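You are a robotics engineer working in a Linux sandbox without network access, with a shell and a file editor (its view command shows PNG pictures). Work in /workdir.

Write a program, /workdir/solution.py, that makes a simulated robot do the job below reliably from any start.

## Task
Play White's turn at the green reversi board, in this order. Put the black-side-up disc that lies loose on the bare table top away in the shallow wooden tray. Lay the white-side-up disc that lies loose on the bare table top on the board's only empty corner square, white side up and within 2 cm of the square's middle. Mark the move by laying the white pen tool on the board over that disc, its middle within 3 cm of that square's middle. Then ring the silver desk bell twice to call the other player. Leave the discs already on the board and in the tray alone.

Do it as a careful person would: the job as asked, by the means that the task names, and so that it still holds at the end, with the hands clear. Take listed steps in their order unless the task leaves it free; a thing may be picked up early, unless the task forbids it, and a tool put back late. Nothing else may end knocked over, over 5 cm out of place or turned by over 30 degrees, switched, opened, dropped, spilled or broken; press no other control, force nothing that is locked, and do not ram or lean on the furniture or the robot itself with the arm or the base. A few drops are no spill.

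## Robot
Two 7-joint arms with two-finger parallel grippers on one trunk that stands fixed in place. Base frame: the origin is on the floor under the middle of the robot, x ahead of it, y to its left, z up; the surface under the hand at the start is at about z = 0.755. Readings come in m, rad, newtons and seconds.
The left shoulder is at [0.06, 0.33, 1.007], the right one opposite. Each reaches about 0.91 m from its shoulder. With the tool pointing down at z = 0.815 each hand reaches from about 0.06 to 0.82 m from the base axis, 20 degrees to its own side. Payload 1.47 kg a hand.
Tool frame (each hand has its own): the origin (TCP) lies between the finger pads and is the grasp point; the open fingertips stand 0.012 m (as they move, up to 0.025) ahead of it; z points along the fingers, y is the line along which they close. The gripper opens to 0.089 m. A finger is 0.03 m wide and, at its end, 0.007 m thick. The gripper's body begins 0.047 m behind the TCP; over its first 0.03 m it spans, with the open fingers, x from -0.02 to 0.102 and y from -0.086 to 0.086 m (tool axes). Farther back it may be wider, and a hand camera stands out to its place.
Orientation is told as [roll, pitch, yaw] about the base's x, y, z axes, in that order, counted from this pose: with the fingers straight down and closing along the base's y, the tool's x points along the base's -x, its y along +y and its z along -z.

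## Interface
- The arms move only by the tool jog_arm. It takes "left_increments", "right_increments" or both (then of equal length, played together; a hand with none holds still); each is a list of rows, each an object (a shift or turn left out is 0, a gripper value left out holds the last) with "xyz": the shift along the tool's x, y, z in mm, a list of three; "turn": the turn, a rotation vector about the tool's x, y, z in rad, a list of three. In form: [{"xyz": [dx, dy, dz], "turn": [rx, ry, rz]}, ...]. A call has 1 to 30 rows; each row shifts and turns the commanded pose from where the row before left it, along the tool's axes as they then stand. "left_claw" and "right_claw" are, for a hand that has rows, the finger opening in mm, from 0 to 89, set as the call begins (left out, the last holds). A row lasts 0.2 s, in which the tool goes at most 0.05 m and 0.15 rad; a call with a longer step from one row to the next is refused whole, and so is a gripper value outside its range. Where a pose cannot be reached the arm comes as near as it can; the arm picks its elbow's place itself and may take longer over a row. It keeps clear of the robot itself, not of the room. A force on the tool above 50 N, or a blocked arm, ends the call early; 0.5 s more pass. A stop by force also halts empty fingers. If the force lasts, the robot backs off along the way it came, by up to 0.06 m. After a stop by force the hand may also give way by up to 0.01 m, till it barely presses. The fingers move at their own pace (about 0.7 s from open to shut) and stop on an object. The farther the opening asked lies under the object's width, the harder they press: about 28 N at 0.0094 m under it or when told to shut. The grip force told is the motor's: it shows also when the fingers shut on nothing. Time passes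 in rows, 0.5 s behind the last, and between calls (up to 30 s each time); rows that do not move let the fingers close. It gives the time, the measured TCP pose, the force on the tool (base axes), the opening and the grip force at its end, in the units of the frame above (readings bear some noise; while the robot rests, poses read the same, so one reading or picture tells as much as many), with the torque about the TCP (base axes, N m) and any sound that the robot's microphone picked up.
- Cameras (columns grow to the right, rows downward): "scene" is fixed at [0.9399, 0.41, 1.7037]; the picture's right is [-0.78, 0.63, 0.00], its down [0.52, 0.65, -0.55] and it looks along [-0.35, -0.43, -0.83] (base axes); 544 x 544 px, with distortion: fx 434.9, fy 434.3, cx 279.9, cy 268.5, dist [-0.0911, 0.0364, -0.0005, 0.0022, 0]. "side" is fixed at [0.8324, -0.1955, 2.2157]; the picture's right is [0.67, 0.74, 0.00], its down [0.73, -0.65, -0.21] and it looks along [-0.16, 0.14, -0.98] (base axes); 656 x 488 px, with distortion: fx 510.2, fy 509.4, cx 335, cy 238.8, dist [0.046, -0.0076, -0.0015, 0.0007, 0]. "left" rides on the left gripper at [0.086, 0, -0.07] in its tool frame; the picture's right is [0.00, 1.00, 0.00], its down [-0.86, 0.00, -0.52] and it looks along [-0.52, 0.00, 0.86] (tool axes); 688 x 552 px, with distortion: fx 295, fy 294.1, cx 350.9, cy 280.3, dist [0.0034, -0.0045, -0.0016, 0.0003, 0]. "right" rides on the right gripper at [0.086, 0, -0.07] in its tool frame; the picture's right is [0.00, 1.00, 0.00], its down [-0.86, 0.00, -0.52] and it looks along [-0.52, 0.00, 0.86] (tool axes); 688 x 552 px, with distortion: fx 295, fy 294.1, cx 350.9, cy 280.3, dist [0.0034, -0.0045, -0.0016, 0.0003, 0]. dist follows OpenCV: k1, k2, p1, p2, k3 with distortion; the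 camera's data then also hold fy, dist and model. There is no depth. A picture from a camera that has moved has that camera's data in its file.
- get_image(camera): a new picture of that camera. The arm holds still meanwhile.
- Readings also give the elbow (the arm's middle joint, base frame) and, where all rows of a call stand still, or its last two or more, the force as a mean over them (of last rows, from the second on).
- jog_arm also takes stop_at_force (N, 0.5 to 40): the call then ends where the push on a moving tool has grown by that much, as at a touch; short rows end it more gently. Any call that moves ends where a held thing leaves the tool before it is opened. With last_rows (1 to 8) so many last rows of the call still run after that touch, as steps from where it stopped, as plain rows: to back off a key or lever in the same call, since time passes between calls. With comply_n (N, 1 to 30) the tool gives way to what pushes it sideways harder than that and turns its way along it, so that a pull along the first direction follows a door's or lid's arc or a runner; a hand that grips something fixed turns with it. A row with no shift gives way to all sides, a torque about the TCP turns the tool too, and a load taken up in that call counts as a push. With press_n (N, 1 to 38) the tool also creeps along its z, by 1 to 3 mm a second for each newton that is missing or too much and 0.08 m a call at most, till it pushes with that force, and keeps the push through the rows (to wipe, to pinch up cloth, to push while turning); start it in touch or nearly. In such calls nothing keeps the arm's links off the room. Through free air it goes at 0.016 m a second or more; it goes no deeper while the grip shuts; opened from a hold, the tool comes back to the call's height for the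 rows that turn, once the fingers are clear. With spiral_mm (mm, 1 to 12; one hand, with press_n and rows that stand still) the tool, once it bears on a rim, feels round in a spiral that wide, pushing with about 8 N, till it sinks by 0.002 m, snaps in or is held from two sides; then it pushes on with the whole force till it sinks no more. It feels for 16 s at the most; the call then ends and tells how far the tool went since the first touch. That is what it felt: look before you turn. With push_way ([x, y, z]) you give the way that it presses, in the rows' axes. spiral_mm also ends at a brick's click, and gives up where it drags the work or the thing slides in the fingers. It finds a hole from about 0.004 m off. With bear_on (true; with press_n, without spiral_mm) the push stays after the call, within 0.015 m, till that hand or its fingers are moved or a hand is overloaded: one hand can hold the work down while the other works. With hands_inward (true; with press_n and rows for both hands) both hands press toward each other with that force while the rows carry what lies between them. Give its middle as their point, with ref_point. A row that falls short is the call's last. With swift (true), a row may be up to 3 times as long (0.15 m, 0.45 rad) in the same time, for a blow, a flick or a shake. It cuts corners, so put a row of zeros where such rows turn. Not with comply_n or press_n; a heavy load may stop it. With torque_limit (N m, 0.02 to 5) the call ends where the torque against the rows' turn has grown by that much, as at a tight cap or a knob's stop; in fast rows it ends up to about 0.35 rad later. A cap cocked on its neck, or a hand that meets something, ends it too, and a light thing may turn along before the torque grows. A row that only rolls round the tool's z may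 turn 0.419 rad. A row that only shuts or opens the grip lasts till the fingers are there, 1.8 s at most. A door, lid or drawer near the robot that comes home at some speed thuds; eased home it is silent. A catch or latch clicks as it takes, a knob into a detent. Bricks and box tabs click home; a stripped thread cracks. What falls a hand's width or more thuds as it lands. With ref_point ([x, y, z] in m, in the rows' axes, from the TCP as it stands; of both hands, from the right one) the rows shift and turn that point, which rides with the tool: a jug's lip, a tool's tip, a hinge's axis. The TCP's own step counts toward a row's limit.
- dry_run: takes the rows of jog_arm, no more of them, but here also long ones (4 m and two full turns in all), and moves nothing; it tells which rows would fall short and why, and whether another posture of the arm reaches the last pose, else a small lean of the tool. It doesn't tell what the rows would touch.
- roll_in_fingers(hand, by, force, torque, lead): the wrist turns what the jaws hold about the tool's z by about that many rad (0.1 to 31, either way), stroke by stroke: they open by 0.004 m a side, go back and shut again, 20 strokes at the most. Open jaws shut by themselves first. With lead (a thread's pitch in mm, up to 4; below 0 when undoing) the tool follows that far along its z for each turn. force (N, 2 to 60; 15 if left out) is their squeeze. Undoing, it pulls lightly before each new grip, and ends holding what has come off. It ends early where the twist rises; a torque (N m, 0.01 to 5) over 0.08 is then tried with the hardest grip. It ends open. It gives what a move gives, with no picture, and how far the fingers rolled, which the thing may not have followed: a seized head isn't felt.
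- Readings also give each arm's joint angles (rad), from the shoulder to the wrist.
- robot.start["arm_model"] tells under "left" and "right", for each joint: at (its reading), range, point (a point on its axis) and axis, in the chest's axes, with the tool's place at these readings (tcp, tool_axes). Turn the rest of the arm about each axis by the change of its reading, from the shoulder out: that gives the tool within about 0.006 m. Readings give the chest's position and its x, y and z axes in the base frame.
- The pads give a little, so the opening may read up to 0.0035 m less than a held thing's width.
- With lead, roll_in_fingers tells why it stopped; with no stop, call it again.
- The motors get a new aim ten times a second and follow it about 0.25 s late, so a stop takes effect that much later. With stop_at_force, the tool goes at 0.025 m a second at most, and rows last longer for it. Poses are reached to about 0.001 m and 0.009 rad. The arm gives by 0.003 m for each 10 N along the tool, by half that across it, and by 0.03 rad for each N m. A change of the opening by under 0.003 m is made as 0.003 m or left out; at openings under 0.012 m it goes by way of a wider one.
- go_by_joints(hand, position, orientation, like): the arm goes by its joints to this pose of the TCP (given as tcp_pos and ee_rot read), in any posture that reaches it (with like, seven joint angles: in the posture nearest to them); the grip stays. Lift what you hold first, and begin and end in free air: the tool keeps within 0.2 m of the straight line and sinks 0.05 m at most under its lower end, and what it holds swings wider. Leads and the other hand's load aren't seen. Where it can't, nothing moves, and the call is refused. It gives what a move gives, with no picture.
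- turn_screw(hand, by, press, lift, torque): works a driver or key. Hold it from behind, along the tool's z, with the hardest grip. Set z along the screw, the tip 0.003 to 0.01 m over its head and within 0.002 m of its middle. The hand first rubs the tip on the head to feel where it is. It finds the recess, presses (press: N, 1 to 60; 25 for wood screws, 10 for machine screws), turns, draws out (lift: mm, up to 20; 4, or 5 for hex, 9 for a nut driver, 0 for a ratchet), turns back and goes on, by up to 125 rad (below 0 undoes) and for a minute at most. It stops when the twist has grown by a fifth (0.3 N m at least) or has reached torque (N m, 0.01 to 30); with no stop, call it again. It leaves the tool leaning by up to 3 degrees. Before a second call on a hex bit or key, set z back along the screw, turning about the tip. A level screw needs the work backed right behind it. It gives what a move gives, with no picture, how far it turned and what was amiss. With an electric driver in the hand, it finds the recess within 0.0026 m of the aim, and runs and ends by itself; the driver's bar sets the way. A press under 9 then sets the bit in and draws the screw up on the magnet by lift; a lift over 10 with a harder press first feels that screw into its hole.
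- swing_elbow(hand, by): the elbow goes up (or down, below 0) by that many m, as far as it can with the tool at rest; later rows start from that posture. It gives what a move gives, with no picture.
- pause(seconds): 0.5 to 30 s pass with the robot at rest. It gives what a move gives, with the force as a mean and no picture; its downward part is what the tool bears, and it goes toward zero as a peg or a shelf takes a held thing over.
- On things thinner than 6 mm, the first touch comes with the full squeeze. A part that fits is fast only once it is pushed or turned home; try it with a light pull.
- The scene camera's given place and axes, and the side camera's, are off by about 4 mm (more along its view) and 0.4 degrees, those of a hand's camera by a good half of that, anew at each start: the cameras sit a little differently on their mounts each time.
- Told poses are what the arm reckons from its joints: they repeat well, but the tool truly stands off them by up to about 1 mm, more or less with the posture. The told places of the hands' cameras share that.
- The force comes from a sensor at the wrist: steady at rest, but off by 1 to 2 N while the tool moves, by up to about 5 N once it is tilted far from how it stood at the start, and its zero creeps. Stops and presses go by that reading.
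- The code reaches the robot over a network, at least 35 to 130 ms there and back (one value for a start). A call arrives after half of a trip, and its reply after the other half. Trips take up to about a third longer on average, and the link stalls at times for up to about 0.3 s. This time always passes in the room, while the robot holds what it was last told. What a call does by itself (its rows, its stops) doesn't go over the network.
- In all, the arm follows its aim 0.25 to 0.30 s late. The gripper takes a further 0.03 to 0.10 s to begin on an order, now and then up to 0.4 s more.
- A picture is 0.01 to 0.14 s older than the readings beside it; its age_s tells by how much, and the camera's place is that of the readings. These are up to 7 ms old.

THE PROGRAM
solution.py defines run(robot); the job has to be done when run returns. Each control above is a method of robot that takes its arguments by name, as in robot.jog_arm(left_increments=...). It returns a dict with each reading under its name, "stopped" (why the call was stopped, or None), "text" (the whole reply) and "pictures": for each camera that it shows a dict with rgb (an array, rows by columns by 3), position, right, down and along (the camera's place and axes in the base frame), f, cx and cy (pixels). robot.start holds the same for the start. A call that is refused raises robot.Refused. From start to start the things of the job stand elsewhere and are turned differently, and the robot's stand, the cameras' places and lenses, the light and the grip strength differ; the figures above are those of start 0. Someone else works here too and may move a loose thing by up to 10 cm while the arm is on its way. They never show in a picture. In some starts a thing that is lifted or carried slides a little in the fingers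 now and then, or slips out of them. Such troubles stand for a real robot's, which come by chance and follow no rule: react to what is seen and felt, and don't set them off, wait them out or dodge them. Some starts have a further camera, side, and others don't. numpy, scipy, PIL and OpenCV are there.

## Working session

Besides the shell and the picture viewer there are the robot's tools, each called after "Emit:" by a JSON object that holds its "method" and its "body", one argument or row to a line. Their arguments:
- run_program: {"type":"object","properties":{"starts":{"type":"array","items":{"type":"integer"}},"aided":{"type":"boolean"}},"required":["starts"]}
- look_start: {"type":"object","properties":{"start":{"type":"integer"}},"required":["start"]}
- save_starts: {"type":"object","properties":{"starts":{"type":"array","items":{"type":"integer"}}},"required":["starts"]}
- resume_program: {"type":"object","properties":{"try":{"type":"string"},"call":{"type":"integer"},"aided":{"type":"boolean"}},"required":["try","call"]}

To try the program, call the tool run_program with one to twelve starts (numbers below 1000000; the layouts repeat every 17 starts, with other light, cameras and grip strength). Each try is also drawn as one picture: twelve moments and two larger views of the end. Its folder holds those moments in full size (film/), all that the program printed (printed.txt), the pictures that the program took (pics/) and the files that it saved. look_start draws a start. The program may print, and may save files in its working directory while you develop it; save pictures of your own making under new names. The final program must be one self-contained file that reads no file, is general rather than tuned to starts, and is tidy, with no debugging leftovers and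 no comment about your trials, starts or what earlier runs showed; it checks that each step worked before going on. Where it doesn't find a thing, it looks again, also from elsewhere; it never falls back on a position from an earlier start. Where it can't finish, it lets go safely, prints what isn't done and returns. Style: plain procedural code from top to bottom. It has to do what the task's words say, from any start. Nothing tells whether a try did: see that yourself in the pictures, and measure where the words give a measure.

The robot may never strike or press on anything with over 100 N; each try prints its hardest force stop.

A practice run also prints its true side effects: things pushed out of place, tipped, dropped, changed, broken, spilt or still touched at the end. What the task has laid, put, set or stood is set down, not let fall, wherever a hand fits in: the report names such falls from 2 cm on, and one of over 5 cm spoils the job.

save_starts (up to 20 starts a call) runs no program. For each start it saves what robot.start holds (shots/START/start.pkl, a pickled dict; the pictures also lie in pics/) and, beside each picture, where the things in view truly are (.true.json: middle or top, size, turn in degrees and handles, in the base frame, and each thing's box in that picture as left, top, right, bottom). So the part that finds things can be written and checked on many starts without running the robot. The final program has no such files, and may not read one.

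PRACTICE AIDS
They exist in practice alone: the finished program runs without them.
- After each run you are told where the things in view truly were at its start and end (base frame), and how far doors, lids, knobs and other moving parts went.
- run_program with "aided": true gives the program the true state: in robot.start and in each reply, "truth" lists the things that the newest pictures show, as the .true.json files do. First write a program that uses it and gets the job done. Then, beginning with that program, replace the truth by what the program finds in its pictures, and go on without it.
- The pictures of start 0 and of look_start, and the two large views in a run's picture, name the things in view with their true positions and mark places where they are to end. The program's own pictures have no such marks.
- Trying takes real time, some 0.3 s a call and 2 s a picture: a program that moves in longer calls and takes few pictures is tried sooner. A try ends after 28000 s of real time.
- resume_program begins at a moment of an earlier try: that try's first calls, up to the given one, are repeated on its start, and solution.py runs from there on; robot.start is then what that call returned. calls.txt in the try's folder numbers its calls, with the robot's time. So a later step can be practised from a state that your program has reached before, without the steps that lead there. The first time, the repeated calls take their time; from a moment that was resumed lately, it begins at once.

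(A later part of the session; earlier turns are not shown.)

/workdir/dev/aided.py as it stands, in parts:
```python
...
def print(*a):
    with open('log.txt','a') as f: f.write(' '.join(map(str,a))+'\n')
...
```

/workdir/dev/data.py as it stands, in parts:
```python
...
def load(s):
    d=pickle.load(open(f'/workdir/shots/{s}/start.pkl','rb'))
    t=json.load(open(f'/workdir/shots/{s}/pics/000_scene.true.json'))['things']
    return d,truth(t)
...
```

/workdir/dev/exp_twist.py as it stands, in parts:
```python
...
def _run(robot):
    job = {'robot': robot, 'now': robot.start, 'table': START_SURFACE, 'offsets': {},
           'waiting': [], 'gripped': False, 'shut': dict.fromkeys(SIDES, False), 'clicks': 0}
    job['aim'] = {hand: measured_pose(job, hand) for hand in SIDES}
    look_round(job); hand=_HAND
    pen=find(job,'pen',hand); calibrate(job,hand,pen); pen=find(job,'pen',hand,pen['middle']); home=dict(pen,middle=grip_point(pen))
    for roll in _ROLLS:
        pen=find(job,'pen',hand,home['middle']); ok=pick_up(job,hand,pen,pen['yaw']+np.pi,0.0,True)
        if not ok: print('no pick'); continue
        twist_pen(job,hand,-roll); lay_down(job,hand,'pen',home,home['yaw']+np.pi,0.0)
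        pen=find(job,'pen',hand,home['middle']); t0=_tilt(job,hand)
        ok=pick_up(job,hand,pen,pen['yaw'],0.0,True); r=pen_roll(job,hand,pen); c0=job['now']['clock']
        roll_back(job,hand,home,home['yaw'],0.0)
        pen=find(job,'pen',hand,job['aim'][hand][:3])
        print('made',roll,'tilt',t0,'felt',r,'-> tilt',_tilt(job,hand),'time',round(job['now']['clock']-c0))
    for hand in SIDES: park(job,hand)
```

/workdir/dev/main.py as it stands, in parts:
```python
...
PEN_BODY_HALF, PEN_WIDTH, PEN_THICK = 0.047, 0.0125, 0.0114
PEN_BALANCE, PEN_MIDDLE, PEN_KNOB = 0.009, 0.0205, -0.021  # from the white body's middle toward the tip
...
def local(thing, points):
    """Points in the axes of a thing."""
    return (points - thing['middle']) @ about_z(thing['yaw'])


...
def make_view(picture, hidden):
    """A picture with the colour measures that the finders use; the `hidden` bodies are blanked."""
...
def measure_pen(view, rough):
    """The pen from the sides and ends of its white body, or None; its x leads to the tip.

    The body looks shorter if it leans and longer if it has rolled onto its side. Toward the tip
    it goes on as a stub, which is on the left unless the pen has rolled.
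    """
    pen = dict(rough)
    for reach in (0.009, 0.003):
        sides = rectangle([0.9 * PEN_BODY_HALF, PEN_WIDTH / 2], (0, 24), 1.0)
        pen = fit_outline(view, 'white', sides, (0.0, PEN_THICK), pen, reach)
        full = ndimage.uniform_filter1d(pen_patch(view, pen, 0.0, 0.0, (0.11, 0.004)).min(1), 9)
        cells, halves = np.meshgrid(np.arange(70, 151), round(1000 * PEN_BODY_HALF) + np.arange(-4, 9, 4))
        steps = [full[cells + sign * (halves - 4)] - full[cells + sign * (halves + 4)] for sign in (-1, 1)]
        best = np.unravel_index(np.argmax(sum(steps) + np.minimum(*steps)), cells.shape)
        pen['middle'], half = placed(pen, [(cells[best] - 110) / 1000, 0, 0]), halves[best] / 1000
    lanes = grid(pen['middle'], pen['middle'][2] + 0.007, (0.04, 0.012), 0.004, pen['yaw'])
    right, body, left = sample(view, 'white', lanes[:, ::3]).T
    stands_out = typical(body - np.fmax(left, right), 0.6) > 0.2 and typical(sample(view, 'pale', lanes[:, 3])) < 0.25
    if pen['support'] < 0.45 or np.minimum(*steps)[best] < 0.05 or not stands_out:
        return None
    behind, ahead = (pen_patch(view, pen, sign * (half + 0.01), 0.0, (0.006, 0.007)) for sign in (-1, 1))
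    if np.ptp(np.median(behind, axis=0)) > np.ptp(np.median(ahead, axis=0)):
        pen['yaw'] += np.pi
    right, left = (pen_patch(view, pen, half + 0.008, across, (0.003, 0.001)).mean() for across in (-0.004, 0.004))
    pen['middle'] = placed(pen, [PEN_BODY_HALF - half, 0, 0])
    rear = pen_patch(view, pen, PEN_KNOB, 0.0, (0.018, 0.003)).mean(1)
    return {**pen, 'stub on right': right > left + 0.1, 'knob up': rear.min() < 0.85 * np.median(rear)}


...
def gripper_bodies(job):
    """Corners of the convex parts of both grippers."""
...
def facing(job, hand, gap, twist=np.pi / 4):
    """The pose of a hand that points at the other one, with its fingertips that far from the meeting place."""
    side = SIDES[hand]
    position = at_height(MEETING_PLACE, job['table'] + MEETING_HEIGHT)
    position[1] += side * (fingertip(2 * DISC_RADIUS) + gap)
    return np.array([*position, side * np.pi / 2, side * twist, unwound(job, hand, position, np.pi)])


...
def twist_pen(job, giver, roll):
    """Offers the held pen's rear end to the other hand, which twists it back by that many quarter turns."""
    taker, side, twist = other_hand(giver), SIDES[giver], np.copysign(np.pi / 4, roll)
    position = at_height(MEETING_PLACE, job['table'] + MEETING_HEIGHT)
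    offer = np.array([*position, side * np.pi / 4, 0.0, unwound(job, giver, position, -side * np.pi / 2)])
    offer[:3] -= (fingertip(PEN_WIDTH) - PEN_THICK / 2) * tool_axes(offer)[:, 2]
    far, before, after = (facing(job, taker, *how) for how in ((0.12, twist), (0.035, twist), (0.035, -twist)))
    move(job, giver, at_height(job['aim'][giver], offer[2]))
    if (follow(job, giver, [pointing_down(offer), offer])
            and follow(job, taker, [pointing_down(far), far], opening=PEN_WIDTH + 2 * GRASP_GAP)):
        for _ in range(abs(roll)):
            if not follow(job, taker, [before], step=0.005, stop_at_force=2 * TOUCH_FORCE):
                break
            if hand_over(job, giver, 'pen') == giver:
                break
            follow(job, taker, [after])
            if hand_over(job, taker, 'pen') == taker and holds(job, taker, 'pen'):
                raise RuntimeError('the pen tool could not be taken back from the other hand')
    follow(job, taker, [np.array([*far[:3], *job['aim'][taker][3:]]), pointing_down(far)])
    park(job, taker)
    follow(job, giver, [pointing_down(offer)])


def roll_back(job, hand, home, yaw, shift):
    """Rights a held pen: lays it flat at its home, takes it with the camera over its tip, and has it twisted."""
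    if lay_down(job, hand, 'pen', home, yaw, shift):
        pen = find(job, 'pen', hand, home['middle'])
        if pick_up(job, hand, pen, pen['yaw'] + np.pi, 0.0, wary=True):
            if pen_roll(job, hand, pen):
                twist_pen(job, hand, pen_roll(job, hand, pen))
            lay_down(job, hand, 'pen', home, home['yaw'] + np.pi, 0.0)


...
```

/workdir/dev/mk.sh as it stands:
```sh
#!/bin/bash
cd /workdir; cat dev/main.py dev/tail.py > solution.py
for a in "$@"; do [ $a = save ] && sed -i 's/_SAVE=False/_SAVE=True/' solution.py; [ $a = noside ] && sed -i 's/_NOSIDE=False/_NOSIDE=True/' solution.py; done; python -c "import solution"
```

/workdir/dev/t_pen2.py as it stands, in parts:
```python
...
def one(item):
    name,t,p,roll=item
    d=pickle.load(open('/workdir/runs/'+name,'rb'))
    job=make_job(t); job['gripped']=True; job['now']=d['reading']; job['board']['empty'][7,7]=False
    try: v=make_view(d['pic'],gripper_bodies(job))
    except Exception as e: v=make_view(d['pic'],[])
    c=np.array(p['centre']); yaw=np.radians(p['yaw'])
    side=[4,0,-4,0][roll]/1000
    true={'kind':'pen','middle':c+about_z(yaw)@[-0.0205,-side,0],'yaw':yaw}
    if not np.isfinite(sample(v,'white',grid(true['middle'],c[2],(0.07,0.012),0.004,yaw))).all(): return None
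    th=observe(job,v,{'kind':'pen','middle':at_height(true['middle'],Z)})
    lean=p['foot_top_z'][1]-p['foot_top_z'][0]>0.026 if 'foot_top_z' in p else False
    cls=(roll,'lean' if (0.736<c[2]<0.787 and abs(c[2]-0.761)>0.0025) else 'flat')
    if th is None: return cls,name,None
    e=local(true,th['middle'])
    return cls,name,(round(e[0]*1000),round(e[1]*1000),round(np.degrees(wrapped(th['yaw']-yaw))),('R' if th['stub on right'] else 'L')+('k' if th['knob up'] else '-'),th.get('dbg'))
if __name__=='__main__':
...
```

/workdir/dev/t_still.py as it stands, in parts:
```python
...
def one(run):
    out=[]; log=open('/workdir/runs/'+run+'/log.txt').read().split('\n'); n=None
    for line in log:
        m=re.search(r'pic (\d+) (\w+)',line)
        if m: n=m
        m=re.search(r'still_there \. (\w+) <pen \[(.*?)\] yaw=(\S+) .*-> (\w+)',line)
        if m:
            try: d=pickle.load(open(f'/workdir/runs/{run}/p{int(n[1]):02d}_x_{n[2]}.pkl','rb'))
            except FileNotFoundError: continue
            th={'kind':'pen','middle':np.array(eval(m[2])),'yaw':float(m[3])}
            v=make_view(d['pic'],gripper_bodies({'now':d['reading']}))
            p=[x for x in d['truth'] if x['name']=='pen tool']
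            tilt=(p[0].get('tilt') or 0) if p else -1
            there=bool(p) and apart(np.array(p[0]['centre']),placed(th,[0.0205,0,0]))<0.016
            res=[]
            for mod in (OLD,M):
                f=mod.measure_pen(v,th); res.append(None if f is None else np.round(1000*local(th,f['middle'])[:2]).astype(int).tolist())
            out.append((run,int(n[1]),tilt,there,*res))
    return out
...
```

```bash
cd /workdir/dev && python - <<'E'
s=open('main.py').read()
def rep(a,b):
    global s
    assert s.count(a)==1,(s.count(a),a); s=s.replace(a,b)
rep('''    The body looks shorter if it leans and longer if it has rolled onto its side. Toward the tip
    it goes on as a stub, which is on the left unless the pen has rolled.
    """
    pen = dict(rough)
''','''    The body looks shorter if it leans and longer if it has rolled onto its side; a length that has
    been measured is kept. Toward the tip it goes on as a stub, on the left unless the pen has rolled.
    """
    pen = dict(rough)
    lengths = pen.get('length', 2 * PEN_BODY_HALF + 0.008 * np.arange(-1, 3))
''')
rep("np.meshgrid(np.arange(70, 151), round(1000 * PEN_BODY_HALF) + np.arange(-4, 9, 4))","np.meshgrid(np.arange(70, 151), np.round(1000 * lengths / 2).astype(int))")
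rep("    return {**pen, 'stub on right': right > left + 0.1, 'knob up': rear.min() < 0.85 * np.median(rear)}",
    "    return {**pen, 'length': 2 * half, 'stub on right': right > left + 0.1,\n            'knob up': rear.min() < 0.85 * np.median(rear)}")
open('main.py','w').write(s)
s=open('t_pen2.py').read()
s=s.replace("('R' if th['stub on right'] else 'L')+('k' if th['knob up'] else '-')","('R' if th['stub on right'] else 'L')+('k' if th['knob up'] else '-')+str(round(th['length']*1000))")
open('t_pen2.py','w').write(s)
s=open('t_still.py').read()
s=s.replace("            if m: n=m","XX").replace("        if m: n=m\n","        if m: n=m\n        if 'observe' in line and '-> <pen' in line: last=n\n")
s=s.replace("            res=[]\n","""            res=[]
            e=pickle.load(open(f'/workdir/runs/{run}/p{int(last[1]):02d}_x_{last[2]}.pkl','rb'))
            look=measure_pen(make_view(e['pic'],gripper_bodies({'now':e['reading']})),th)
""").replace("f=mod.measure_pen(v,th); res.append(None if f is None else np.round(1000*local(th,f['middle'])","t2=th if mod is OLD or look is None else look; f=mod.measure_pen(v,t2); res.append(None if f is None else np.round(1000*local(t2,f['middle'])")
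open('t_still.py','w').write(s)
E
python t_pen2.py; python t_still.py | sed 's/np\.//g' | cut -c1-100 | head -50
```

```text
(0, 'flat') 262 none 0 flip 0 off 0 along med/max 1.0 6 roll {'L-94': 259, 'L-102': 3}
(0, 'lean') 102 none 2 flip 0 off 0 along med/max 4.0 13 roll {'L-86': 69, 'L-102': 17, 'L-94': 14}
(1, 'flat') 11 none 0 flip 0 off 0 along med/max 3.0 4 roll {'Lk94': 1, 'Lk102': 5, 'Lk110': 4, 'Rk110': 1}
(1, 'lean') 20 none 0 flip 0 off 0 along med/max 3.0 6 roll {'Lk110': 3, 'Lk102': 7, 'Rk110': 9, 'Rk102': 1}
(2, 'flat') 7 none 0 flip 0 off 0 along med/max 0.0 2 roll {'R-94': 7}
(3, 'flat') 26 none 0 flip 0 off 2 along med/max -2.0 5 roll {'L-110': 14, 'L-94': 3, 'R-94': 2, 'R-110': 3, 'R-102': 1, 'L-102': 1}
(3, 'lean') 6 none 0 flip 0 off 0 along med/max 0.5 3 roll {'L-86': 2, 'L-110': 3, 'L-102': 1}
('flat', False_, False, False) 2
('flat', True_, True_, True_) 181
('lean', True_, False_, False_) 7
('lean', True_, False, True_) 10
('lean', True_, True_, True_) 3
('rolled', True_, False, False_) 5
('rolled', True_, False, True_) 5
('rolled', True_, True_, False) 3
('rolled', True_, True_, True_) 4
('024_start140', 131, 94, True_, [4, 5], None)
('024_start140', 132, 94, True_, [4, 5], None)
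('024_start143', 78, 90, True_, None, [-16, 0])
('025_start139', 56, 90, True_, None, [-11, 0])
('025_start140', 53, 90, True_, None, None)
('025_start140', 61, 90, True_, None, None)
('025_start144', 143, 90, True_, [-7, 2], None)
('025_start144', 144, 90, True_, None, None)
```

```bash
cd /workdir && sed -i "s/pen\['yaw'\] + np.pi, 0.0, wary=True)/pen['yaw'] + np.pi, 0.0, wary=False)/" dev/main.py && sed -i 's/,0.0,True)/,0.0,False)/g' dev/exp_twist.py && dev/mk.sh save; cat dev/exp_twist.py >> solution.py; echo "_HAND='right'; _ROLLS=[1,-1,2]" >> solution.py; python -c "import solution"
```

```text
(no output)
```

Emit:
{"method": "run_program", "body": {
  "starts": [165,166],
  "aided": true
}}

```text
start 165: the program ran to its end; ended at 469 s after 258 calls; force stops 0; side effects: none; picture: runs/035_start165/film.png
truly, at the start (base frame, m): reversi disc middle [0.41, 0.133, 0.728], turned 93.0 degrees; disc tray top [0.545, 0.15, 0.729], turned -90.0 degrees; reversi disc middle [0.392, -0.026, 0.728], turned 124.0 degrees; board square a eight top [0.603, -0.103, 0.778], turned -90.0 degrees; pen tool middle [0.286, -0.061, 0.73], turned -90.0 degrees; reversi board middle [0.75, -0.25, 0.769], turned -90.0 degrees; bell plunger middle [0.74, 0.12, 0.783], slid to -0.0 (shut 0.0, open 0.005); reversi disc middle [0.563, 0.2, 0.733], turned -90.0 degrees; reversi disc middle [0.529, 0.15, 0.733], turned -40.0 degrees; reversi disc middle [0.602, -0.189, 0.781], turned 78.0 degrees; disc tray middle [0.545, 0.15, 0.733], turned -90.0 degrees; reversi disc middle [0.601, -0.228, 0.781], turned -171.0 degrees; reversi disc middle [0.604, -0.271, 0.781], turned -60.0 degrees; reversi disc middle [0.645, -0.143, 0.781], turned 179.0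 degrees; reversi disc middle [0.643, -0.187, 0.781], turned -70.0 degrees; reversi disc middle [0.562, 0.1, 0.733], turned 10.0 degrees
truly, at the end (base frame, m): reversi disc middle [0.41, 0.133, 0.728], turned 93.0 degrees; disc tray top [0.545, 0.15, 0.729], turned -90.0 degrees; reversi disc middle [0.392, -0.026, 0.728], turned 124.0 degrees; board square a eight top [0.603, -0.103, 0.778], turned -90.0 degrees; pen tool middle [0.286, -0.062, 0.73], turned -90.0 degrees; reversi board middle [0.75, -0.25, 0.769], turned -90.0 degrees; bell plunger middle [0.74, 0.12, 0.783], slid to -0.0 (shut 0.0, open 0.005); hand gel cap middle [0.508, -0.63, 0.805], turned -70.0 degrees; hand gel bottle middle [0.508, -0.63, 0.764], turned -70.0 degrees; tablet middle [0.608, -0.657, 0.801], turned -118.0 degrees; reversi disc middle [0.605, -0.399, 0.781], turned 88.0 degrees; reversi disc middle [0.603, -0.354, 0.781], turned 51.0 degrees; tablet stand middle [0.608, -0.657, 0.775], turned -118.0 degrees; reversi disc middle [0.646, -0.4, 0.781], turned -77.0 degrees; reversi disc middle [0.601, -0.313, 0.781], turned -23.0 degrees; reversi disc middle [0.645, -0.357, 0.781], turned 14.0 degrees
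truly, parts that move: bell plunger slides from 0 (shut) to 5 (open) mm: -0 at the start, -0 to -0 on the way, -0 at the end; zero key slides from 0 (shut) to 2 (open) mm: -0 at the start, -0 to -0 on the way, -0 at the end; count key slides from 0 (shut) to 3 (open) mm: -0 at the start, -0 to -0 on the way, -0 at the end
made 1 tilt 90 felt 1 -> tilt 90 time 61
made -1 tilt 90 felt 1 -> tilt 0 time 67
made 2 tilt 180 felt 2 -> tilt 0 time 78

start 166: the program ran to its end; ended at 456 s after 272 calls; force stops 0; side effects: none; picture: runs/035_start166/film.png
truly, at the start (base frame, m): reversi disc middle [0.412, 0.117, 0.728], turned 152.0 degrees; disc tray top [0.595, 0.15, 0.729], turned -90.0 degrees; reversi disc middle [0.496, 0.047, 0.728], turned 53.0 degrees; board square a eight top [0.653, -0.103, 0.778], turned -90.0 degrees; pen tool middle [0.384, -0.057, 0.73], turned -90.0 degrees; reversi board middle [0.8, -0.25, 0.769], turned -90.0 degrees; bell plunger middle [0.79, 0.12, 0.783], slid to -0.0 (shut 0.0, open 0.005); reversi disc middle [0.652, -0.189, 0.781], turned 78.0 degrees; reversi disc middle [0.651, -0.228, 0.781], turned -171.0 degrees; reversi disc middle [0.579, 0.15, 0.733], turned -40.0 degrees; reversi disc middle [0.654, -0.271, 0.781], turned -60.0 degrees; reversi disc middle [0.613, 0.2, 0.733], turned -90.0 degrees; reversi disc middle [0.695, -0.143, 0.781], turned 179.0 degrees; reversi disc middle [0.693, -0.187, 0.781], turned -70.0 degrees; disc tray middle [0.595, 0.15, 0.733], turned -90.0 degrees; reversi disc middle [0.694, -0.23, 0.781], turned 41.0 degrees
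truly, at the end (base frame, m): reversi disc middle [0.412, 0.117, 0.728], turned 152.0 degrees; disc tray top [0.595, 0.15, 0.729], turned -90.0 degrees; reversi disc middle [0.496, 0.047, 0.728], turned 53.0 degrees; board square a eight top [0.653, -0.103, 0.778], turned -90.0 degrees; pen tool middle [0.384, -0.058, 0.73], turned -90.0 degrees; reversi board middle [0.8, -0.25, 0.769], turned -90.0 degrees; bell plunger middle [0.79, 0.12, 0.783], slid to -0.0 (shut 0.0, open 0.005); hand gel cap middle [0.558, -0.63, 0.805], turned -70.0 degrees; hand gel bottle middle [0.558, -0.63, 0.764], turned -70.0 degrees; tablet middle [0.658, -0.657, 0.801], turned -118.0 degrees; reversi disc middle [0.655, -0.399, 0.781], turned 88.0 degrees; reversi disc middle [0.653, -0.354, 0.781], turned 51.0 degrees; tablet stand middle [0.658, -0.657, 0.775], turned -118.0 degrees; reversi disc middle [0.651, -0.313, 0.781], turned -23.0 degrees; reversi disc middle [0.696, -0.4, 0.781], turned -77.0 degrees; black clock key middle [0.402, -0.896, 0.779], slid to -0.0 (shut 0.0, open 0.004)
truly, parts that move: bell plunger slides from 0 (shut) to 5 (open) mm: -0 at the start, -0 to -0 on the way, -0 at the end; black clock key slides from 0 (shut) to 4 (open) mm: -0 at the start, -0 to -0 on the way, -0 at the end; zero key slides from 0 (shut) to 2 (open) mm: -0 at the start, -0 to -0 on the way, -0 at the end; count key slides from 0 (shut) to 3 (open) mm: -0 at the start, -0 to -0 on the way, -0 at the end
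made 1 tilt 90 felt 1 -> tilt 0 time 64
made -1 tilt 90 felt -1 -> tilt 0 time 64
made 2 tilt 180 felt 2 -> tilt 0 time 71
```

```bash
cd /workdir && grep -v "observe\|spot_board\|measure_board\|pic \|still" runs/035_start165/log.txt | awk '$1>124 && $1<222' | cut -c1-210 | grep -v "carry\|feel_down" | head -60
```

```text
 124.6    jog right 1 [0.2831, -0.0509, 0.7516] [0.003, 0.007, -1.571] w 0.0163 g 0.0 q7 -0.152  
 126.2    jog right 5 [0.2826, -0.0503, 0.9478] [-0.005, 0.007, -1.565] w 0.0163 g 0.0 q7 -0.234  
 127.6    jog right 1 [0.2829, -0.0766, 0.9483] [-0.002, -0.002, -1.573] w 0.0883 g 0.1 q7 -0.236  
 128.6    jog right 1 [0.2833, -0.0678, 0.9481] [-0.002, -0.004, -1.573] w 0.0883 g 0.0 q7 -0.227  
 128.6 find . pen right [0.2827, -0.051, 0.7282] -> <pen [0.2832, -0.042, 0.7282] yaw=4.711 s=0.98>
 134.3    jog right 24 [0.2834, -0.0507, 0.783] [0.0, 0.003, 1.571] w 0.0283 g 0.1 q7 2.456  
 137.5    jog right 14 [0.2835, -0.0502, 0.7496] [0.0, 0.003, 1.574] w 0.0283 g 0.1 q7 2.283  stopped in row 13 (right hand): the force on the tool changed by as much as was asked; the
 138.3    jog right 1 [0.2828, -0.0527, 0.752] [0.004, -0.004, 1.573] w 0.0283 g 0.0 q7 2.281  
 139.6    jog right 1 [0.2827, -0.052, 0.7518] [0.004, -0.004, 1.573] w 0.0112 g 22.5 q7 2.281  
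 140.5    jog right 1 [0.2834, -0.0512, 0.7647] [-0.002, 0.002, 1.569] w 0.0112 g 22.9 q7 2.367  
 140.5 pick_up . right <pen [0.2832, -0.042, 0.7282] yaw=4.711 s=0.98> 7.8524 0.0000 -> True
 140.5 pen_roll . right <pen [0.2832, -0.042, 0.7282] yaw=4.711 s=0.98> -> 1
 140.5 pen_roll . right <pen [0.2832, -0.042, 0.7282] yaw=4.711 s=0.98> -> 1
 141.9    jog right 4 [0.283, -0.0513, 0.9216] [-0.002, 0.002, 1.571] w 0.0112 g 22.3 q7 2.683  
 146.0    jog right 9 [0.3858, -0.0007, 0.9221] [-0.791, 0.002, 1.574] w 0.0112 g 23.0 q7 2.361  
 152.3    jog left 28 [0.4006, 0.1442, 0.9071] [1.567, 0.782, 3.14] w 0.0283 g 0.1 q7 -1.518  
 156.3    jog left 17 [0.3997, 0.0594, 0.9076] [1.565, 0.782, 3.138] w 0.0283 g 0.1 q7 -1.592  
 157.6    jog left 1 [0.3991, 0.0592, 0.9084] [1.571, 0.782, 3.138] w 0.0199 g 22.4 q7 -1.592  
 158.6    jog left 1 [0.4002, 0.0596, 0.9073] [1.571, 0.782, 3.138] w 0.0288 g 0.0 q7 -1.592  
 158.6 hand_over . right pen -> right
 163.4    jog left 21 [0.4005, 0.1444, 0.9079] [0.004, -0.002, -3.14] w 0.0288 g 0.1 q7 0.504  
 164.4    jog left 2 [0.3996, 0.145, 0.9476] [0.002, -0.004, -3.14] w 0.0288 g 0.1 q7 0.504  
 167.1    jog left 10 [0.34, 0.52, 0.9795] [0.006, -0.004, -3.142] w 0.0888 g 0.1 q7 -0.271  
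 168.9    jog right 6 [0.3861, -0.0001, 0.9222] [0.0, -0.002, 1.571] w 0.0112 g 23.0 q7 2.143  
 168.9 twist_pen . right 1 -> None
 171.6    jog right 10 [0.282, -0.0003, 0.7695] [-0.001, -0.002, 1.569] w 0.0112 g 23.0 q7 2.084  
 173.0    jog right 4 [0.2823, -0.0508, 0.7692] [-0.001, -0.002, 1.571] w 0.0112 g 23.1 q7 2.087  
 175.2    jog right 10 [0.2815, -0.0508, 0.7518] [-0.001, 0.0, 1.571] w 0.0112 g 23.0 q7 1.998  stopped in row 8 (right hand): the force on the tool changed by as much as was asked; the 
 176.3    jog right 1 [0.2824, -0.0504, 0.7517] [-0.001, 0.0, 1.571] w 0.0163 g 0.0 q7 1.995  
 176.3 roll_back . right <pen [0.2827, -0.051, 0.7282] yaw=4.711 s=1.00> 4.7111 0.0000 -> None
 177.9    jog right 5 [0.2824, -0.0517, 0.9481] [0.002, -0.004, 1.567] w 0.0163 g 0.0 q7 2.035  
 179.3    jog right 1 [0.2821, -0.0248, 0.9481] [0.004, -0.002, 1.567] w 0.0888 g 0.1 q7 2.101  
 179.3       TRUTH pen [0.281, -0.06, 0.735] yaw -90.0 tilt 90
 180.3    jog right 1 [0.2826, -0.0144, 0.9479] [0.005, 0.0, 1.567] w 0.0888 g 0.0 q7 2.128  
 180.3 find . pen right [0.2815, -0.0508, 0.7518] -> <pen [0.2819, -0.0408, 0.7282] yaw=4.708 s=0.96>
 181.6    jog right 1 [0.2827, -0.0249, 0.9481] [0.003, -0.002, 1.569] w 0.0888 g 0.0 q7 2.101  
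 182.7    jog right 1 [0.2828, -0.0151, 0.9479] [0.005, 0.0, 1.568] w 0.0888 g 0.0 q7 2.128  
 182.7 find . pen right [0.2827, -0.051, 0.7282] -> <pen [0.282, -0.041, 0.7282] yaw=4.712 s=0.96>
 184.5    jog right 5 [0.2827, -0.0496, 0.7841] [0.0, 0.003, 1.568] w 0.0288 g 0.0 q7 2.194  
 187.9    jog right 15 [0.283, -0.0498, 0.7497] [-0.001, 0.002, 1.569] w 0.0288 g 0.0 q7 2.011  stopped in row 14 (right hand): the force on the tool changed by as much as was asked; the
 188.8    jog right 1 [0.282, -0.0504, 0.7516] [-0.002, 0.002, 1.567] w 0.0288 g 0.1 q7 2.025  
 189.8    jog right 1 [0.282, -0.0504, 0.7515] [-0.002, 0.002, 1.567] w 0.0112 g 22.5 q7 2.025  
 190.6    jog right 1 [0.282, -0.0504, 0.7643] [-0.002, 0.002, 1.569] w 0.0112 g 22.7 q7 2.093  
 190.6 pick_up . right <pen [0.282, -0.041, 0.7282] yaw=4.712 s=0.96> 7.8536 0.0000 False -> True
 192.2    jog right 4 [0.2815, -0.0508, 0.9219] [-0.002, 0.002, 1.567] w 0.0112 g 22.7 q7 2.058  
 194.8    jog right 9 [0.3863, -0.0, 0.9219] [-0.787, -0.002, 1.569] w 0.0112 g 22.5 q7 2.58  
 201.0    jog left 28 [0.4007, 0.1447, 0.9075] [1.569, 0.785, -3.142] w 0.0288 g 0.1 q7 -1.532  
 205.2    jog left 18 [0.3998, 0.0595, 0.908] [1.567, 0.785, 3.141] w 0.0288 g 0.1 q7 -1.611  
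 206.5    jog left 1 [0.3991, 0.0592, 0.9088] [1.573, 0.787, 3.141] w 0.0204 g 22.2 q7 -1.611  
 207.5    jog left 1 [0.3999, 0.0597, 0.9076] [1.573, 0.787, 3.141] w 0.0293 g 0.1 q7 -1.611  
 207.5 hand_over . right pen -> right
 212.3    jog left 21 [0.4006, 0.1451, 0.9082] [0.0, 0.002, -3.134] w 0.0293 g 0.0 q7 0.508  
 213.4    jog left 2 [0.4002, 0.1453, 0.9484] [0.0, 0.003, -3.136] w 0.0293 g 0.0 q7 0.506  
 216.8    jog left 10 [0.3413, 0.5193, 0.9798] [0.0, 0.002, 3.14] w 0.0888 g 0.2 q7 -0.279  
 218.8    jog right 6 [0.3866, 0.0, 0.9223] [-0.002, -0.002, 1.574] w 0.0112 g 22.4 q7 2.47  
 218.8 twist_pen . right 1 -> None
 221.6    jog right 10 [0.2825, -0.0008, 0.7688] [0.002, 0.0, 1.574] w 0.0112 g 22.8 q7 2.892  
```

```bash
cd /workdir && python - <<'E'
s=open('dev/main.py').read()
def rep(a,b):
    global s
    assert s.count(a)==1,(s.count(a),a); s=s.replace(a,b)
rep("    far, before, after = (facing(job, taker, *how) for how in ((0.12, twist), (0.035, twist), (0.035, -twist)))\n",
"    gap = PEN_BALANCE + (PEN_BODY_HALF - PEN_KNOB) / 2  # between the knob and the rear end\n    far, before, after = (facing(job, taker, *how) for how in ((0.12, twist), (gap, twist), (gap, -twist)))\n")
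open('dev/main.py','w').write(s)
E
dev/mk.sh save; cat dev/exp_twist.py >> solution.py; cat >> solution.py <<'E'
_ROLLS=[1,-1,2]
_run0=_run
def _run(robot):
    global _HAND
    _HAND='left' if int(robot.start['left_tcp_pos'][0]*1e4)%3==0 else 'right'; print(_HAND); _run0(robot)
E
python -c "import solution"
```

```text
(no output)
```

Emit:
{"method": "run_program", "body": {
  "starts": [165,167,168,169],
  "aided": true
}}

```text
start 165: the program ran to its end; ended at 385 s after 206 calls; force stops 0; side effects: none; picture: runs/036_start165/film.png
truly, at the start (base frame, m): reversi disc middle [0.41, 0.133, 0.728], turned 93.0 degrees; disc tray top [0.545, 0.15, 0.729], turned -90.0 degrees; reversi disc middle [0.392, -0.026, 0.728], turned 124.0 degrees; board square a eight top [0.603, -0.103, 0.778], turned -90.0 degrees; pen tool middle [0.286, -0.061, 0.73], turned -90.0 degrees; reversi board middle [0.75, -0.25, 0.769], turned -90.0 degrees; bell plunger middle [0.74, 0.12, 0.783], slid to -0.0 (shut 0.0, open 0.005); reversi disc middle [0.563, 0.2, 0.733], turned -90.0 degrees; reversi disc middle [0.529, 0.15, 0.733], turned -40.0 degrees; reversi disc middle [0.602, -0.189, 0.781], turned 78.0 degrees; disc tray middle [0.545, 0.15, 0.733], turned -90.0 degrees; reversi disc middle [0.601, -0.228, 0.781], turned -171.0 degrees; reversi disc middle [0.604, -0.271, 0.781], turned -60.0 degrees; reversi disc middle [0.645, -0.143, 0.781], turned 179.0 degrees; reversi disc middle [0.643, -0.187, 0.781], turned -70.0 degrees; reversi disc middle [0.562, 0.1, 0.733], turned 10.0 degrees
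truly, at the end (base frame, m): reversi disc middle [0.41, 0.133, 0.728], turned 93.0 degrees; disc tray top [0.545, 0.15, 0.729], turned -90.0 degrees; reversi disc middle [0.392, -0.026, 0.728], turned 124.0 degrees; board square a eight top [0.603, -0.103, 0.778], turned -90.0 degrees; pen tool middle [0.288, -0.062, 0.73], turned -90.0 degrees; reversi board middle [0.75, -0.25, 0.769], turned -90.0 degrees; bell plunger middle [0.74, 0.12, 0.783], slid to -0.0 (shut 0.0, open 0.005); hand gel cap middle [0.508, -0.63, 0.805], turned -70.0 degrees; hand gel bottle middle [0.508, -0.63, 0.764], turned -70.0 degrees; tablet middle [0.608, -0.657, 0.801], turned -118.0 degrees; reversi disc middle [0.605, -0.399, 0.781], turned 88.0 degrees; reversi disc middle [0.603, -0.354, 0.781], turned 51.0 degrees; tablet stand middle [0.608, -0.657, 0.775], turned -118.0 degrees; reversi disc middle [0.646, -0.4, 0.781], turned -77.0 degrees; reversi disc middle [0.601, -0.313, 0.781], turned -23.0 degrees; reversi disc middle [0.645, -0.357, 0.781], turned 14.0 degrees
truly, parts that move: bell plunger slides from 0 (shut) to 5 (open) mm: -0 at the start, -0 to -0 on the way, -0 at the end; zero key slides from 0 (shut) to 2 (open) mm: -0 at the start, -0 to -0 on the way, -0 at the end; count key slides from 0 (shut) to 3 (open) mm: -0 at the start, -0 to -0 on the way, -0 at the end
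left
no pick
made -1 tilt 90 felt -1 -> tilt 0 time 74
made 2 tilt 180 felt 2 -> tilt 0 time 83

start 167: the program ran to its end; ended at 473 s after 246 calls; force stops 0; side effects: pen tool tipped; picture: runs/036_start167/film.png
truly, at the start (base frame, m): reversi disc middle [0.435, 0.081, 0.728], turned 73.0 degrees; disc tray top [0.595, 0.1, 0.729], turned -90.0 degrees; reversi disc middle [0.449, -0.041, 0.728], turned 92.0 degrees; board square a eight top [0.653, -0.153, 0.778], turned -90.0 degrees; pen tool middle [0.402, -0.115, 0.73], turned -90.0 degrees; reversi board middle [0.8, -0.3, 0.769], turned -90.0 degrees; bell plunger middle [0.79, 0.07, 0.783], slid to -0.0 (shut 0.0, open 0.005); reversi disc middle [0.652, -0.239, 0.781], turned 78.0 degrees; reversi disc middle [0.651, -0.278, 0.781], turned -171.0 degrees; reversi disc middle [0.654, -0.321, 0.781], turned -60.0 degrees; reversi disc middle [0.693, -0.237, 0.781], turned -70.0 degrees; reversi disc middle [0.695, -0.193, 0.781], turned 179.0 degrees; reversi disc middle [0.694, -0.28, 0.781], turned 41.0 degrees; reversi disc middle [0.651, -0.363, 0.781], turned -23.0 degrees; reversi disc middle [0.695, -0.319, 0.781], turned 115.0 degrees; reversi disc middle [0.737, -0.236, 0.781], turned 142.0 degrees
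truly, at the end (base frame, m): reversi disc middle [0.435, 0.081, 0.728], turned 73.0 degrees; disc tray top [0.595, 0.1, 0.729], turned -90.0 degrees; reversi disc middle [0.449, -0.041, 0.728], turned 92.0 degrees; board square a eight top [0.653, -0.153, 0.778], turned -90.0 degrees; pen tool middle [0.401, -0.113, 0.731], turned -90.0 degrees; reversi board middle [0.8, -0.3, 0.769], turned -90.0 degrees; bell plunger middle [0.79, 0.07, 0.783], slid to -0.0 (shut 0.0, open 0.005); hand gel cap middle [0.558, -0.68, 0.805], turned -70.0 degrees; hand gel bottle middle [0.558, -0.68, 0.764], turned -70.0 degrees; reversi disc middle [0.655, -0.449, 0.781], turned 88.0 degrees; reversi disc middle [0.653, -0.404, 0.781], turned 51.0 degrees; reversi disc middle [0.651, -0.363, 0.781], turned -23.0 degrees; tablet middle [0.658, -0.707, 0.801], turned -118.0 degrees; reversi disc middle [0.696, -0.45, 0.781], turned -77.0 degrees; reversi disc middle [0.654, -0.321, 0.781], turned -60.0 degrees; reversi disc middle [0.695, -0.407, 0.781], turned 14.0 degrees
truly, parts that move: bell plunger slides from 0 (shut) to 5 (open) mm: -0 at the start, -0 to -0 on the way, -0 at the end; zero key slides from 0 (shut) to 2 (open) mm: -0 at the start, -0 to -0 on the way, -0 at the end; count key slides from 0 (shut) to 3 (open) mm: -0 at the start, -0 to -0 on the way, -0 at the end
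left
made 1 tilt 90 felt 1 -> tilt 0 time 73
made -1 tilt 90 felt -1 -> tilt 90 time 66
made 2 tilt 90 felt -1 -> tilt 90 time 66

start 168: the program ran to its end; ended at 462 s after 268 calls; force stops 0; side effects: none; picture: runs/036_start168/film.png
truly, at the start (base frame, m): reversi disc middle [0.313, 0.09, 0.728], turned -119.0 degrees; disc tray top [0.545, 0.15, 0.729], turned -90.0 degrees; reversi disc middle [0.41, 0.001, 0.728], turned 116.0 degrees; board square a eight top [0.603, -0.103, 0.778], turned -90.0 degrees; pen tool middle [0.294, -0.071, 0.73], turned -90.0 degrees; reversi board middle [0.75, -0.25, 0.769], turned -90.0 degrees; bell plunger middle [0.74, 0.12, 0.783], slid to -0.0 (shut 0.0, open 0.005); reversi disc middle [0.529, 0.15, 0.733], turned -40.0 degrees; reversi disc middle [0.563, 0.2, 0.733], turned -90.0 degrees; disc tray middle [0.545, 0.15, 0.733], turned -90.0 degrees; reversi disc middle [0.562, 0.1, 0.733], turned 10.0 degrees; reversi disc middle [0.602, -0.189, 0.781], turned 78.0 degrees; reversi disc middle [0.601, -0.228, 0.781], turned -171.0 degrees; reversi disc middle [0.604, -0.271, 0.781], turned -60.0 degrees; reversi disc middle [0.645, -0.143, 0.781], turned 179.0 degrees; reversi disc middle [0.643, -0.187, 0.781], turned -70.0 degrees
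truly, at the end (base frame, m): reversi disc middle [0.313, 0.09, 0.728], turned -119.0 degrees; disc tray top [0.545, 0.15, 0.729], turned -90.0 degrees; reversi disc middle [0.41, 0.001, 0.728], turned 116.0 degrees; board square a eight top [0.603, -0.103, 0.778], turned -90.0 degrees; pen tool middle [0.294, -0.071, 0.73], turned -90.0 degrees; reversi board middle [0.75, -0.25, 0.769], turned -90.0 degrees; bell plunger middle [0.74, 0.12, 0.783], slid to -0.0 (shut 0.0, open 0.005); hand gel cap middle [0.508, -0.63, 0.805], turned -70.0 degrees; hand gel bottle middle [0.508, -0.63, 0.764], turned -70.0 degrees; tablet middle [0.608, -0.657, 0.801], turned -118.0 degrees; reversi disc middle [0.605, -0.399, 0.781], turned 88.0 degrees; reversi disc middle [0.603, -0.354, 0.781], turned 51.0 degrees; tablet volume minus key middle [0.632, -0.703, 0.839], slid to -0.0 (shut 0.0, open 0.001); tablet volume plus key middle [0.623, -0.719, 0.839], slid to -0.0 (shut 0.0, open 0.001); tablet stand middle [0.608, -0.657, 0.775], turned -118.0 degrees; tablet power key middle [0.61, -0.742, 0.839], slid to -0.0 (shut 0.0, open 0.001)
truly, parts that move: bell plunger slides from 0 (shut) to 5 (open) mm: -0 at the start, -0 to -0 on the way, -0 at the end; tablet volume minus key slides from 0 (shut) to 1 (open) mm: -0 at the start, -0 to -0 on the way, -0 at the end; tablet volume plus key slides from 0 (shut) to 1 (open) mm: -0 at the start, -0 to -0 on the way, -0 at the end; tablet power key slides from 0 (shut) to 1 (open) mm: -0 at the start, -0 to -0 on the way, -0 at the end; zero key slides from 0 (shut) to 2 (open) mm: -0 at the start, -0 to -0 on the way, -0 at the end; count key slides from 0 (shut) to 3 (open) mm: -0 at the start, -0 to -0 on the way, -0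 at the end
right
made 1 tilt 90 felt 1 -> tilt 0 time 64
made -1 tilt 90 felt -1 -> tilt 0 time 65
made 2 tilt 180 felt 2 -> tilt 0 time 75

start 169: the program ran to its end; ended at 484 s after 254 calls; force stops 0; side effects: none; picture: runs/036_start169/film.png
truly, at the start (base frame, m): reversi disc middle [0.358, 0.152, 0.728], turned -86.0 degrees; disc tray top [0.545, 0.2, 0.729], turned -90.0 degrees; reversi disc middle [0.387, 0.042, 0.728], turned 84.0 degrees; board square a eight top [0.603, -0.053, 0.778], turned -90.0 degrees; pen tool middle [0.34, 0.0, 0.73], turned -90.0 degrees; reversi board middle [0.75, -0.2, 0.769], turned -90.0 degrees; bell plunger middle [0.74, 0.17, 0.783], slid to -0.0 (shut 0.0, open 0.005); reversi disc middle [0.529, 0.2, 0.733], turned -40.0 degrees; reversi disc middle [0.602, -0.139, 0.781], turned 78.0 degrees; reversi disc middle [0.563, 0.25, 0.733], turned -90.0 degrees; disc tray middle [0.545, 0.2, 0.733], turned -90.0 degrees; reversi disc middle [0.601, -0.178, 0.781], turned -171.0 degrees; reversi disc middle [0.562, 0.15, 0.733], turned 10.0 degrees; reversi disc middle [0.645, -0.093, 0.781], turned 179.0 degrees; reversi disc middle [0.604, -0.221, 0.781], turned -60.0 degrees; reversi disc middle [0.643, -0.137, 0.781], turned -70.0 degrees
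truly, at the end (base frame, m): reversi disc middle [0.358, 0.152, 0.728], turned -86.0 degrees; disc tray top [0.545, 0.2, 0.729], turned -90.0 degrees; reversi disc middle [0.387, 0.042, 0.728], turned 84.0 degrees; board square a eight top [0.603, -0.053, 0.778], turned -90.0 degrees; pen tool middle [0.341, -0.002, 0.73], turned -90.0 degrees; reversi board middle [0.75, -0.2, 0.769], turned -90.0 degrees; bell plunger middle [0.74, 0.17, 0.783], slid to -0.0 (shut 0.0, open 0.005); hand gel cap middle [0.508, -0.58, 0.805], turned -70.0 degrees; hand gel bottle middle [0.508, -0.58, 0.764], turned -70.0 degrees; tablet middle [0.608, -0.607, 0.801], turned -118.0 degrees; tablet stand middle [0.608, -0.607, 0.775], turned -118.0 degrees; reversi disc middle [0.605, -0.349, 0.781], turned 88.0 degrees; black clock key middle [0.352, -0.846, 0.779], slid to -0.0 (shut 0.0, open 0.004); reversi disc middle [0.603, -0.304, 0.781], turned 51.0 degrees; reversi disc middle [0.646, -0.35, 0.781], turned -77.0 degrees; reversi disc middle [0.601, -0.263, 0.781], turned -23.0 degrees
truly, parts that move: bell plunger slides from 0 (shut) to 5 (open) mm: -0 at the start, -0 to -0 on the way, -0 at the end; black clock key slides from 0 (shut) to 4 (open) mm: -0 at the start, -0 to -0 on the way, -0 at the end; zero key slides from 0 (shut) to 2 (open) mm: -0 at the start, -0 to -0 on the way, -0 at the end; count key slides from 0 (shut) to 3 (open) mm: -0 at the start, -0 to -0 on the way, -0 at the end
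left
made 1 tilt 90 felt 1 -> tilt 180 time 45
made -1 tilt 90 felt 1 -> tilt 0 time 72
made 2 tilt 180 felt 2 -> tilt 0 time 84
```

```bash
cd /workdir && f(){ grep -v "observe\|spot_board\|measure_board\|pic \|still" runs/$1/log.txt | awk -v a=$2 -v b=$3 '$1>a && $1<b' | grep -v "carry\|feel_down" | cut -c1-${4:-150}; }; for r in 165 167 169; do echo == $r; grep "hand_over\|twist_pen\|TRUTH pen\|roll_back\|pick_up.*False$" runs/036_start$r/log.txt | sed 's/<pen[^>]*>//; s/ \+/ /g' | tr '\n' ';' | cut -c1-1500; echo; done
```

```text
== 165
 6.0 TRUTH pen [0.286, -0.061, 0.73] yaw -90.0 tilt 0; 57.2 pick_up . left 7.8549 0.0000 False -> False; 60.2 TRUTH pen [0.274, -0.139, 0.73] yaw -90.0 tilt 0; 96.7 hand_over . left pen -> right; 102.2 hand_over . right pen -> left; 112.6 twist_pen . left 1 -> None; 125.8 TRUTH pen [0.284, -0.062, 0.731] yaw -90.0 tilt 90; 181.2 hand_over . left pen -> right; 186.4 hand_over . right pen -> left; 197.2 twist_pen . left -1 -> None; 208.8 roll_back . left 4.7142 0.0000 -> None; 211.8 TRUTH pen [0.288, -0.062, 0.73] yaw -90.0 tilt 0; 245.3 hand_over . left pen -> right; 250.6 hand_over . right pen -> left; 255.9 hand_over . left pen -> right; 261.0 hand_over . right pen -> left; 271.3 twist_pen . left -2 -> None; 285.1 TRUTH pen [0.281, -0.061, 0.73] yaw -90.0 tilt 180; 338.9 hand_over . left pen -> right; 344.1 hand_over . right pen -> left; 349.4 hand_over . left pen -> right; 354.7 hand_over . right pen -> left; 365.8 twist_pen . left 2 -> None; 376.9 roll_back . left 4.7142 0.0000 -> None; 379.9 TRUTH pen [0.288, -0.062, 0.73] yaw -90.0 tilt 0;

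== 167
 8.2 TRUTH pen [0.402, -0.115, 0.73] yaw -90.0 tilt 0; 81.0 hand_over . left pen -> right; 86.2 hand_over . right pen -> left; 97.3 twist_pen . left -1 -> None; 111.2 TRUTH pen [0.399, -0.116, 0.735] yaw -90.0 tilt 90; 165.7 hand_over . left pen -> right; 170.8 hand_over . right pen -> left; 181.6 twist_pen . left 1 -> None; 193.1 roll_back . left 4.7112 0.0000 -> None; 196.1 TRUTH pen [0.404, -0.117, 0.73] yaw -90.0 tilt 0; 228.3 hand_over . left pen -> right; 233.3 hand_over . right pen -> left; 243.4 twist_pen . left 1 -> None; 256.9 TRUTH pen [0.399, -0.118, 0.731] yaw -90.0 tilt 90; 319.1 twist_pen . left -1 -> None; 330.7 roll_back . left 4.7112 0.0000 -> None; 333.3 TRUTH pen [0.399, -0.116, 0.731] yaw -90.0 tilt 90; 376.0 twist_pen . left -2 -> None; 411.4 TRUTH pen [0.4, -0.121, 0.731] yaw -90.0 tilt 90; 452.9 twist_pen . left -1 -> None; 464.1 roll_back . left 4.7112 0.0000 -> None; 467.1 TRUTH pen [0.401, -0.113, 0.731] yaw -90.0 tilt 90;

== 169
 6.0 TRUTH pen [0.34, 0.0, 0.73] yaw -90.0 tilt 0; 80.0 hand_over . left pen -> right; 85.2 hand_over . right pen -> left; 96.8 twist_pen . left -1 -> None; 111.1 TRUTH pen [0.338, -0.001, 0.735] yaw -90.0 tilt 90; 159.1 twist_pen . left 1 -> None; 165.5 roll_back . left 4.7153 0.0000 -> None; 168.4 TRUTH pen [0.346, -0.001, 0.73] yaw -61.0 tilt 180; 201.3 hand_over . left pen -> right; 206.4 hand_over . right pen -> left; 218.0 twist_pen . left 1 -> None; 230.4 TRUTH pen [0.337, 0.001, 0.735] yaw -90.0 tilt 90; 251.0 TRUTH pen [0.337, -0.001, 0.735] yaw -90.0 tilt 90; 285.1 hand_over . left pen -> right; 290.1 hand_over . right pen -> left; 300.3 twist_pen . left 1 -> None; 310.8 roll_back . left 4.7153 0.0000 -> None; 313.7 TRUTH pen [0.342, -0.001, 0.73] yaw -90.0 tilt 0; 345.3 hand_over . left pen -> right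; 350.4 hand_over . right pen -> left; 355.6 hand_over . left pen -> right; 360.8 hand_over . right pen -> left; 371.5 twist_pen . left -2 -> None; 384.8 TRUTH pen [0.333, -0.001, 0.73] yaw -90.0 tilt 180; 440.1 hand_over . left pen -> right; 445.1 hand_over . right pen -> left; 450.3 hand_over . left pen -> right; 455.6 hand_over . right pen -> left; 466.4 twist_pen . left 2 -> None; 476.8 roll_back . left 4.7153 0.0000 -> None; 479.8 TRUTH pen [0.341, -0.002, 0.73] yaw -90.0 tilt 0;
```

```bash
cd /workdir && f(){ grep -v "observe\|spot_board\|measure_board\|pic \|still" runs/$1/log.txt | awk -v a=$2 -v b=$3 '$1>a && $1<b' | grep -v "carry\|feel_down" | sed 's/ \+/ /g' | cut -c1-${4:-150}; }; f 036_start167 294 312 200; echo; f 036_start169 144 160 200; grep -n "" runs/036_start167/calls.txt | awk '$2>298 && $2<312' | cut -c1-200
```

```text
 298.1 jog left 30 [0.387, -0.0002, 0.9169] [0.785, -0.007, -1.572] w 0.0112 g 28.7 q7 2.084 
 304.3 jog right 28 [0.3985, -0.1453, 0.9031] [-1.564, 0.782, -3.137] w 0.0288 g 0.0 q7 -2.0 
 308.4 jog right 16 [0.3991, -0.0737, 0.9027] [-1.562, 0.78, -3.135] w 0.0288 g 0.0 q7 -2.019 stopped in row 16 (right hand): the force on the tool changed by as much as was asked; the

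 144.8 jog left 1 [0.3386, 0.0082, 0.762] [0.0, -0.002, 1.573] w 0.0112 g 28.0 q7 -0.314 
 144.8 pick_up . left <pen [0.3389, 0.017, 0.7263] yaw=4.708 s=1.00> 7.8499 0.0000 -> True
 144.8 pen_roll . left <pen [0.3389, 0.017, 0.7263] yaw=4.708 s=1.00> -> 1
 144.8 pen_roll . left <pen [0.3389, 0.017, 0.7263] yaw=4.708 s=1.00> -> 1
 146.2 jog left 4 [0.3381, 0.0083, 0.9196] [-0.002, -0.002, 1.571] w 0.0112 g 27.5 q7 -0.867 
 147.4 jog left 30 [0.3466, 0.0073, 0.9202] [0.0, -0.002, 2.037] w 0.0 g 22.5 q7 -0.415 thud stopped in row 4 (left hand): the held thing left the tool; the commanded pose is now the 
 151.0 jog right 11 [0.4002, -0.1457, 0.9067] [0.005, 0.002, -3.14] w 0.0888 g 0.0 q7 0.525 
 151.9 jog right 1 [0.3972, -0.1503, 0.9339] [0.047, -0.021, 3.126] w 0.0861 g 0.1 q7 0.56 
 154.5 jog right 10 [0.3476, -0.5181, 0.9739] [-0.047, 0.017, -3.138] w 0.0888 g 0.1 q7 -0.243 
 159.1 jog left 20 [0.3861, -0.0011, 0.9199] [-0.002, 0.0, -1.574] w 0.0 g 23.1 q7 1.871 
 159.1 twist_pen . left 1 -> None
159:159 298.1 s jog_arm
160:160 304.3 s jog_arm
161:161 308.4 s jog_arm
```

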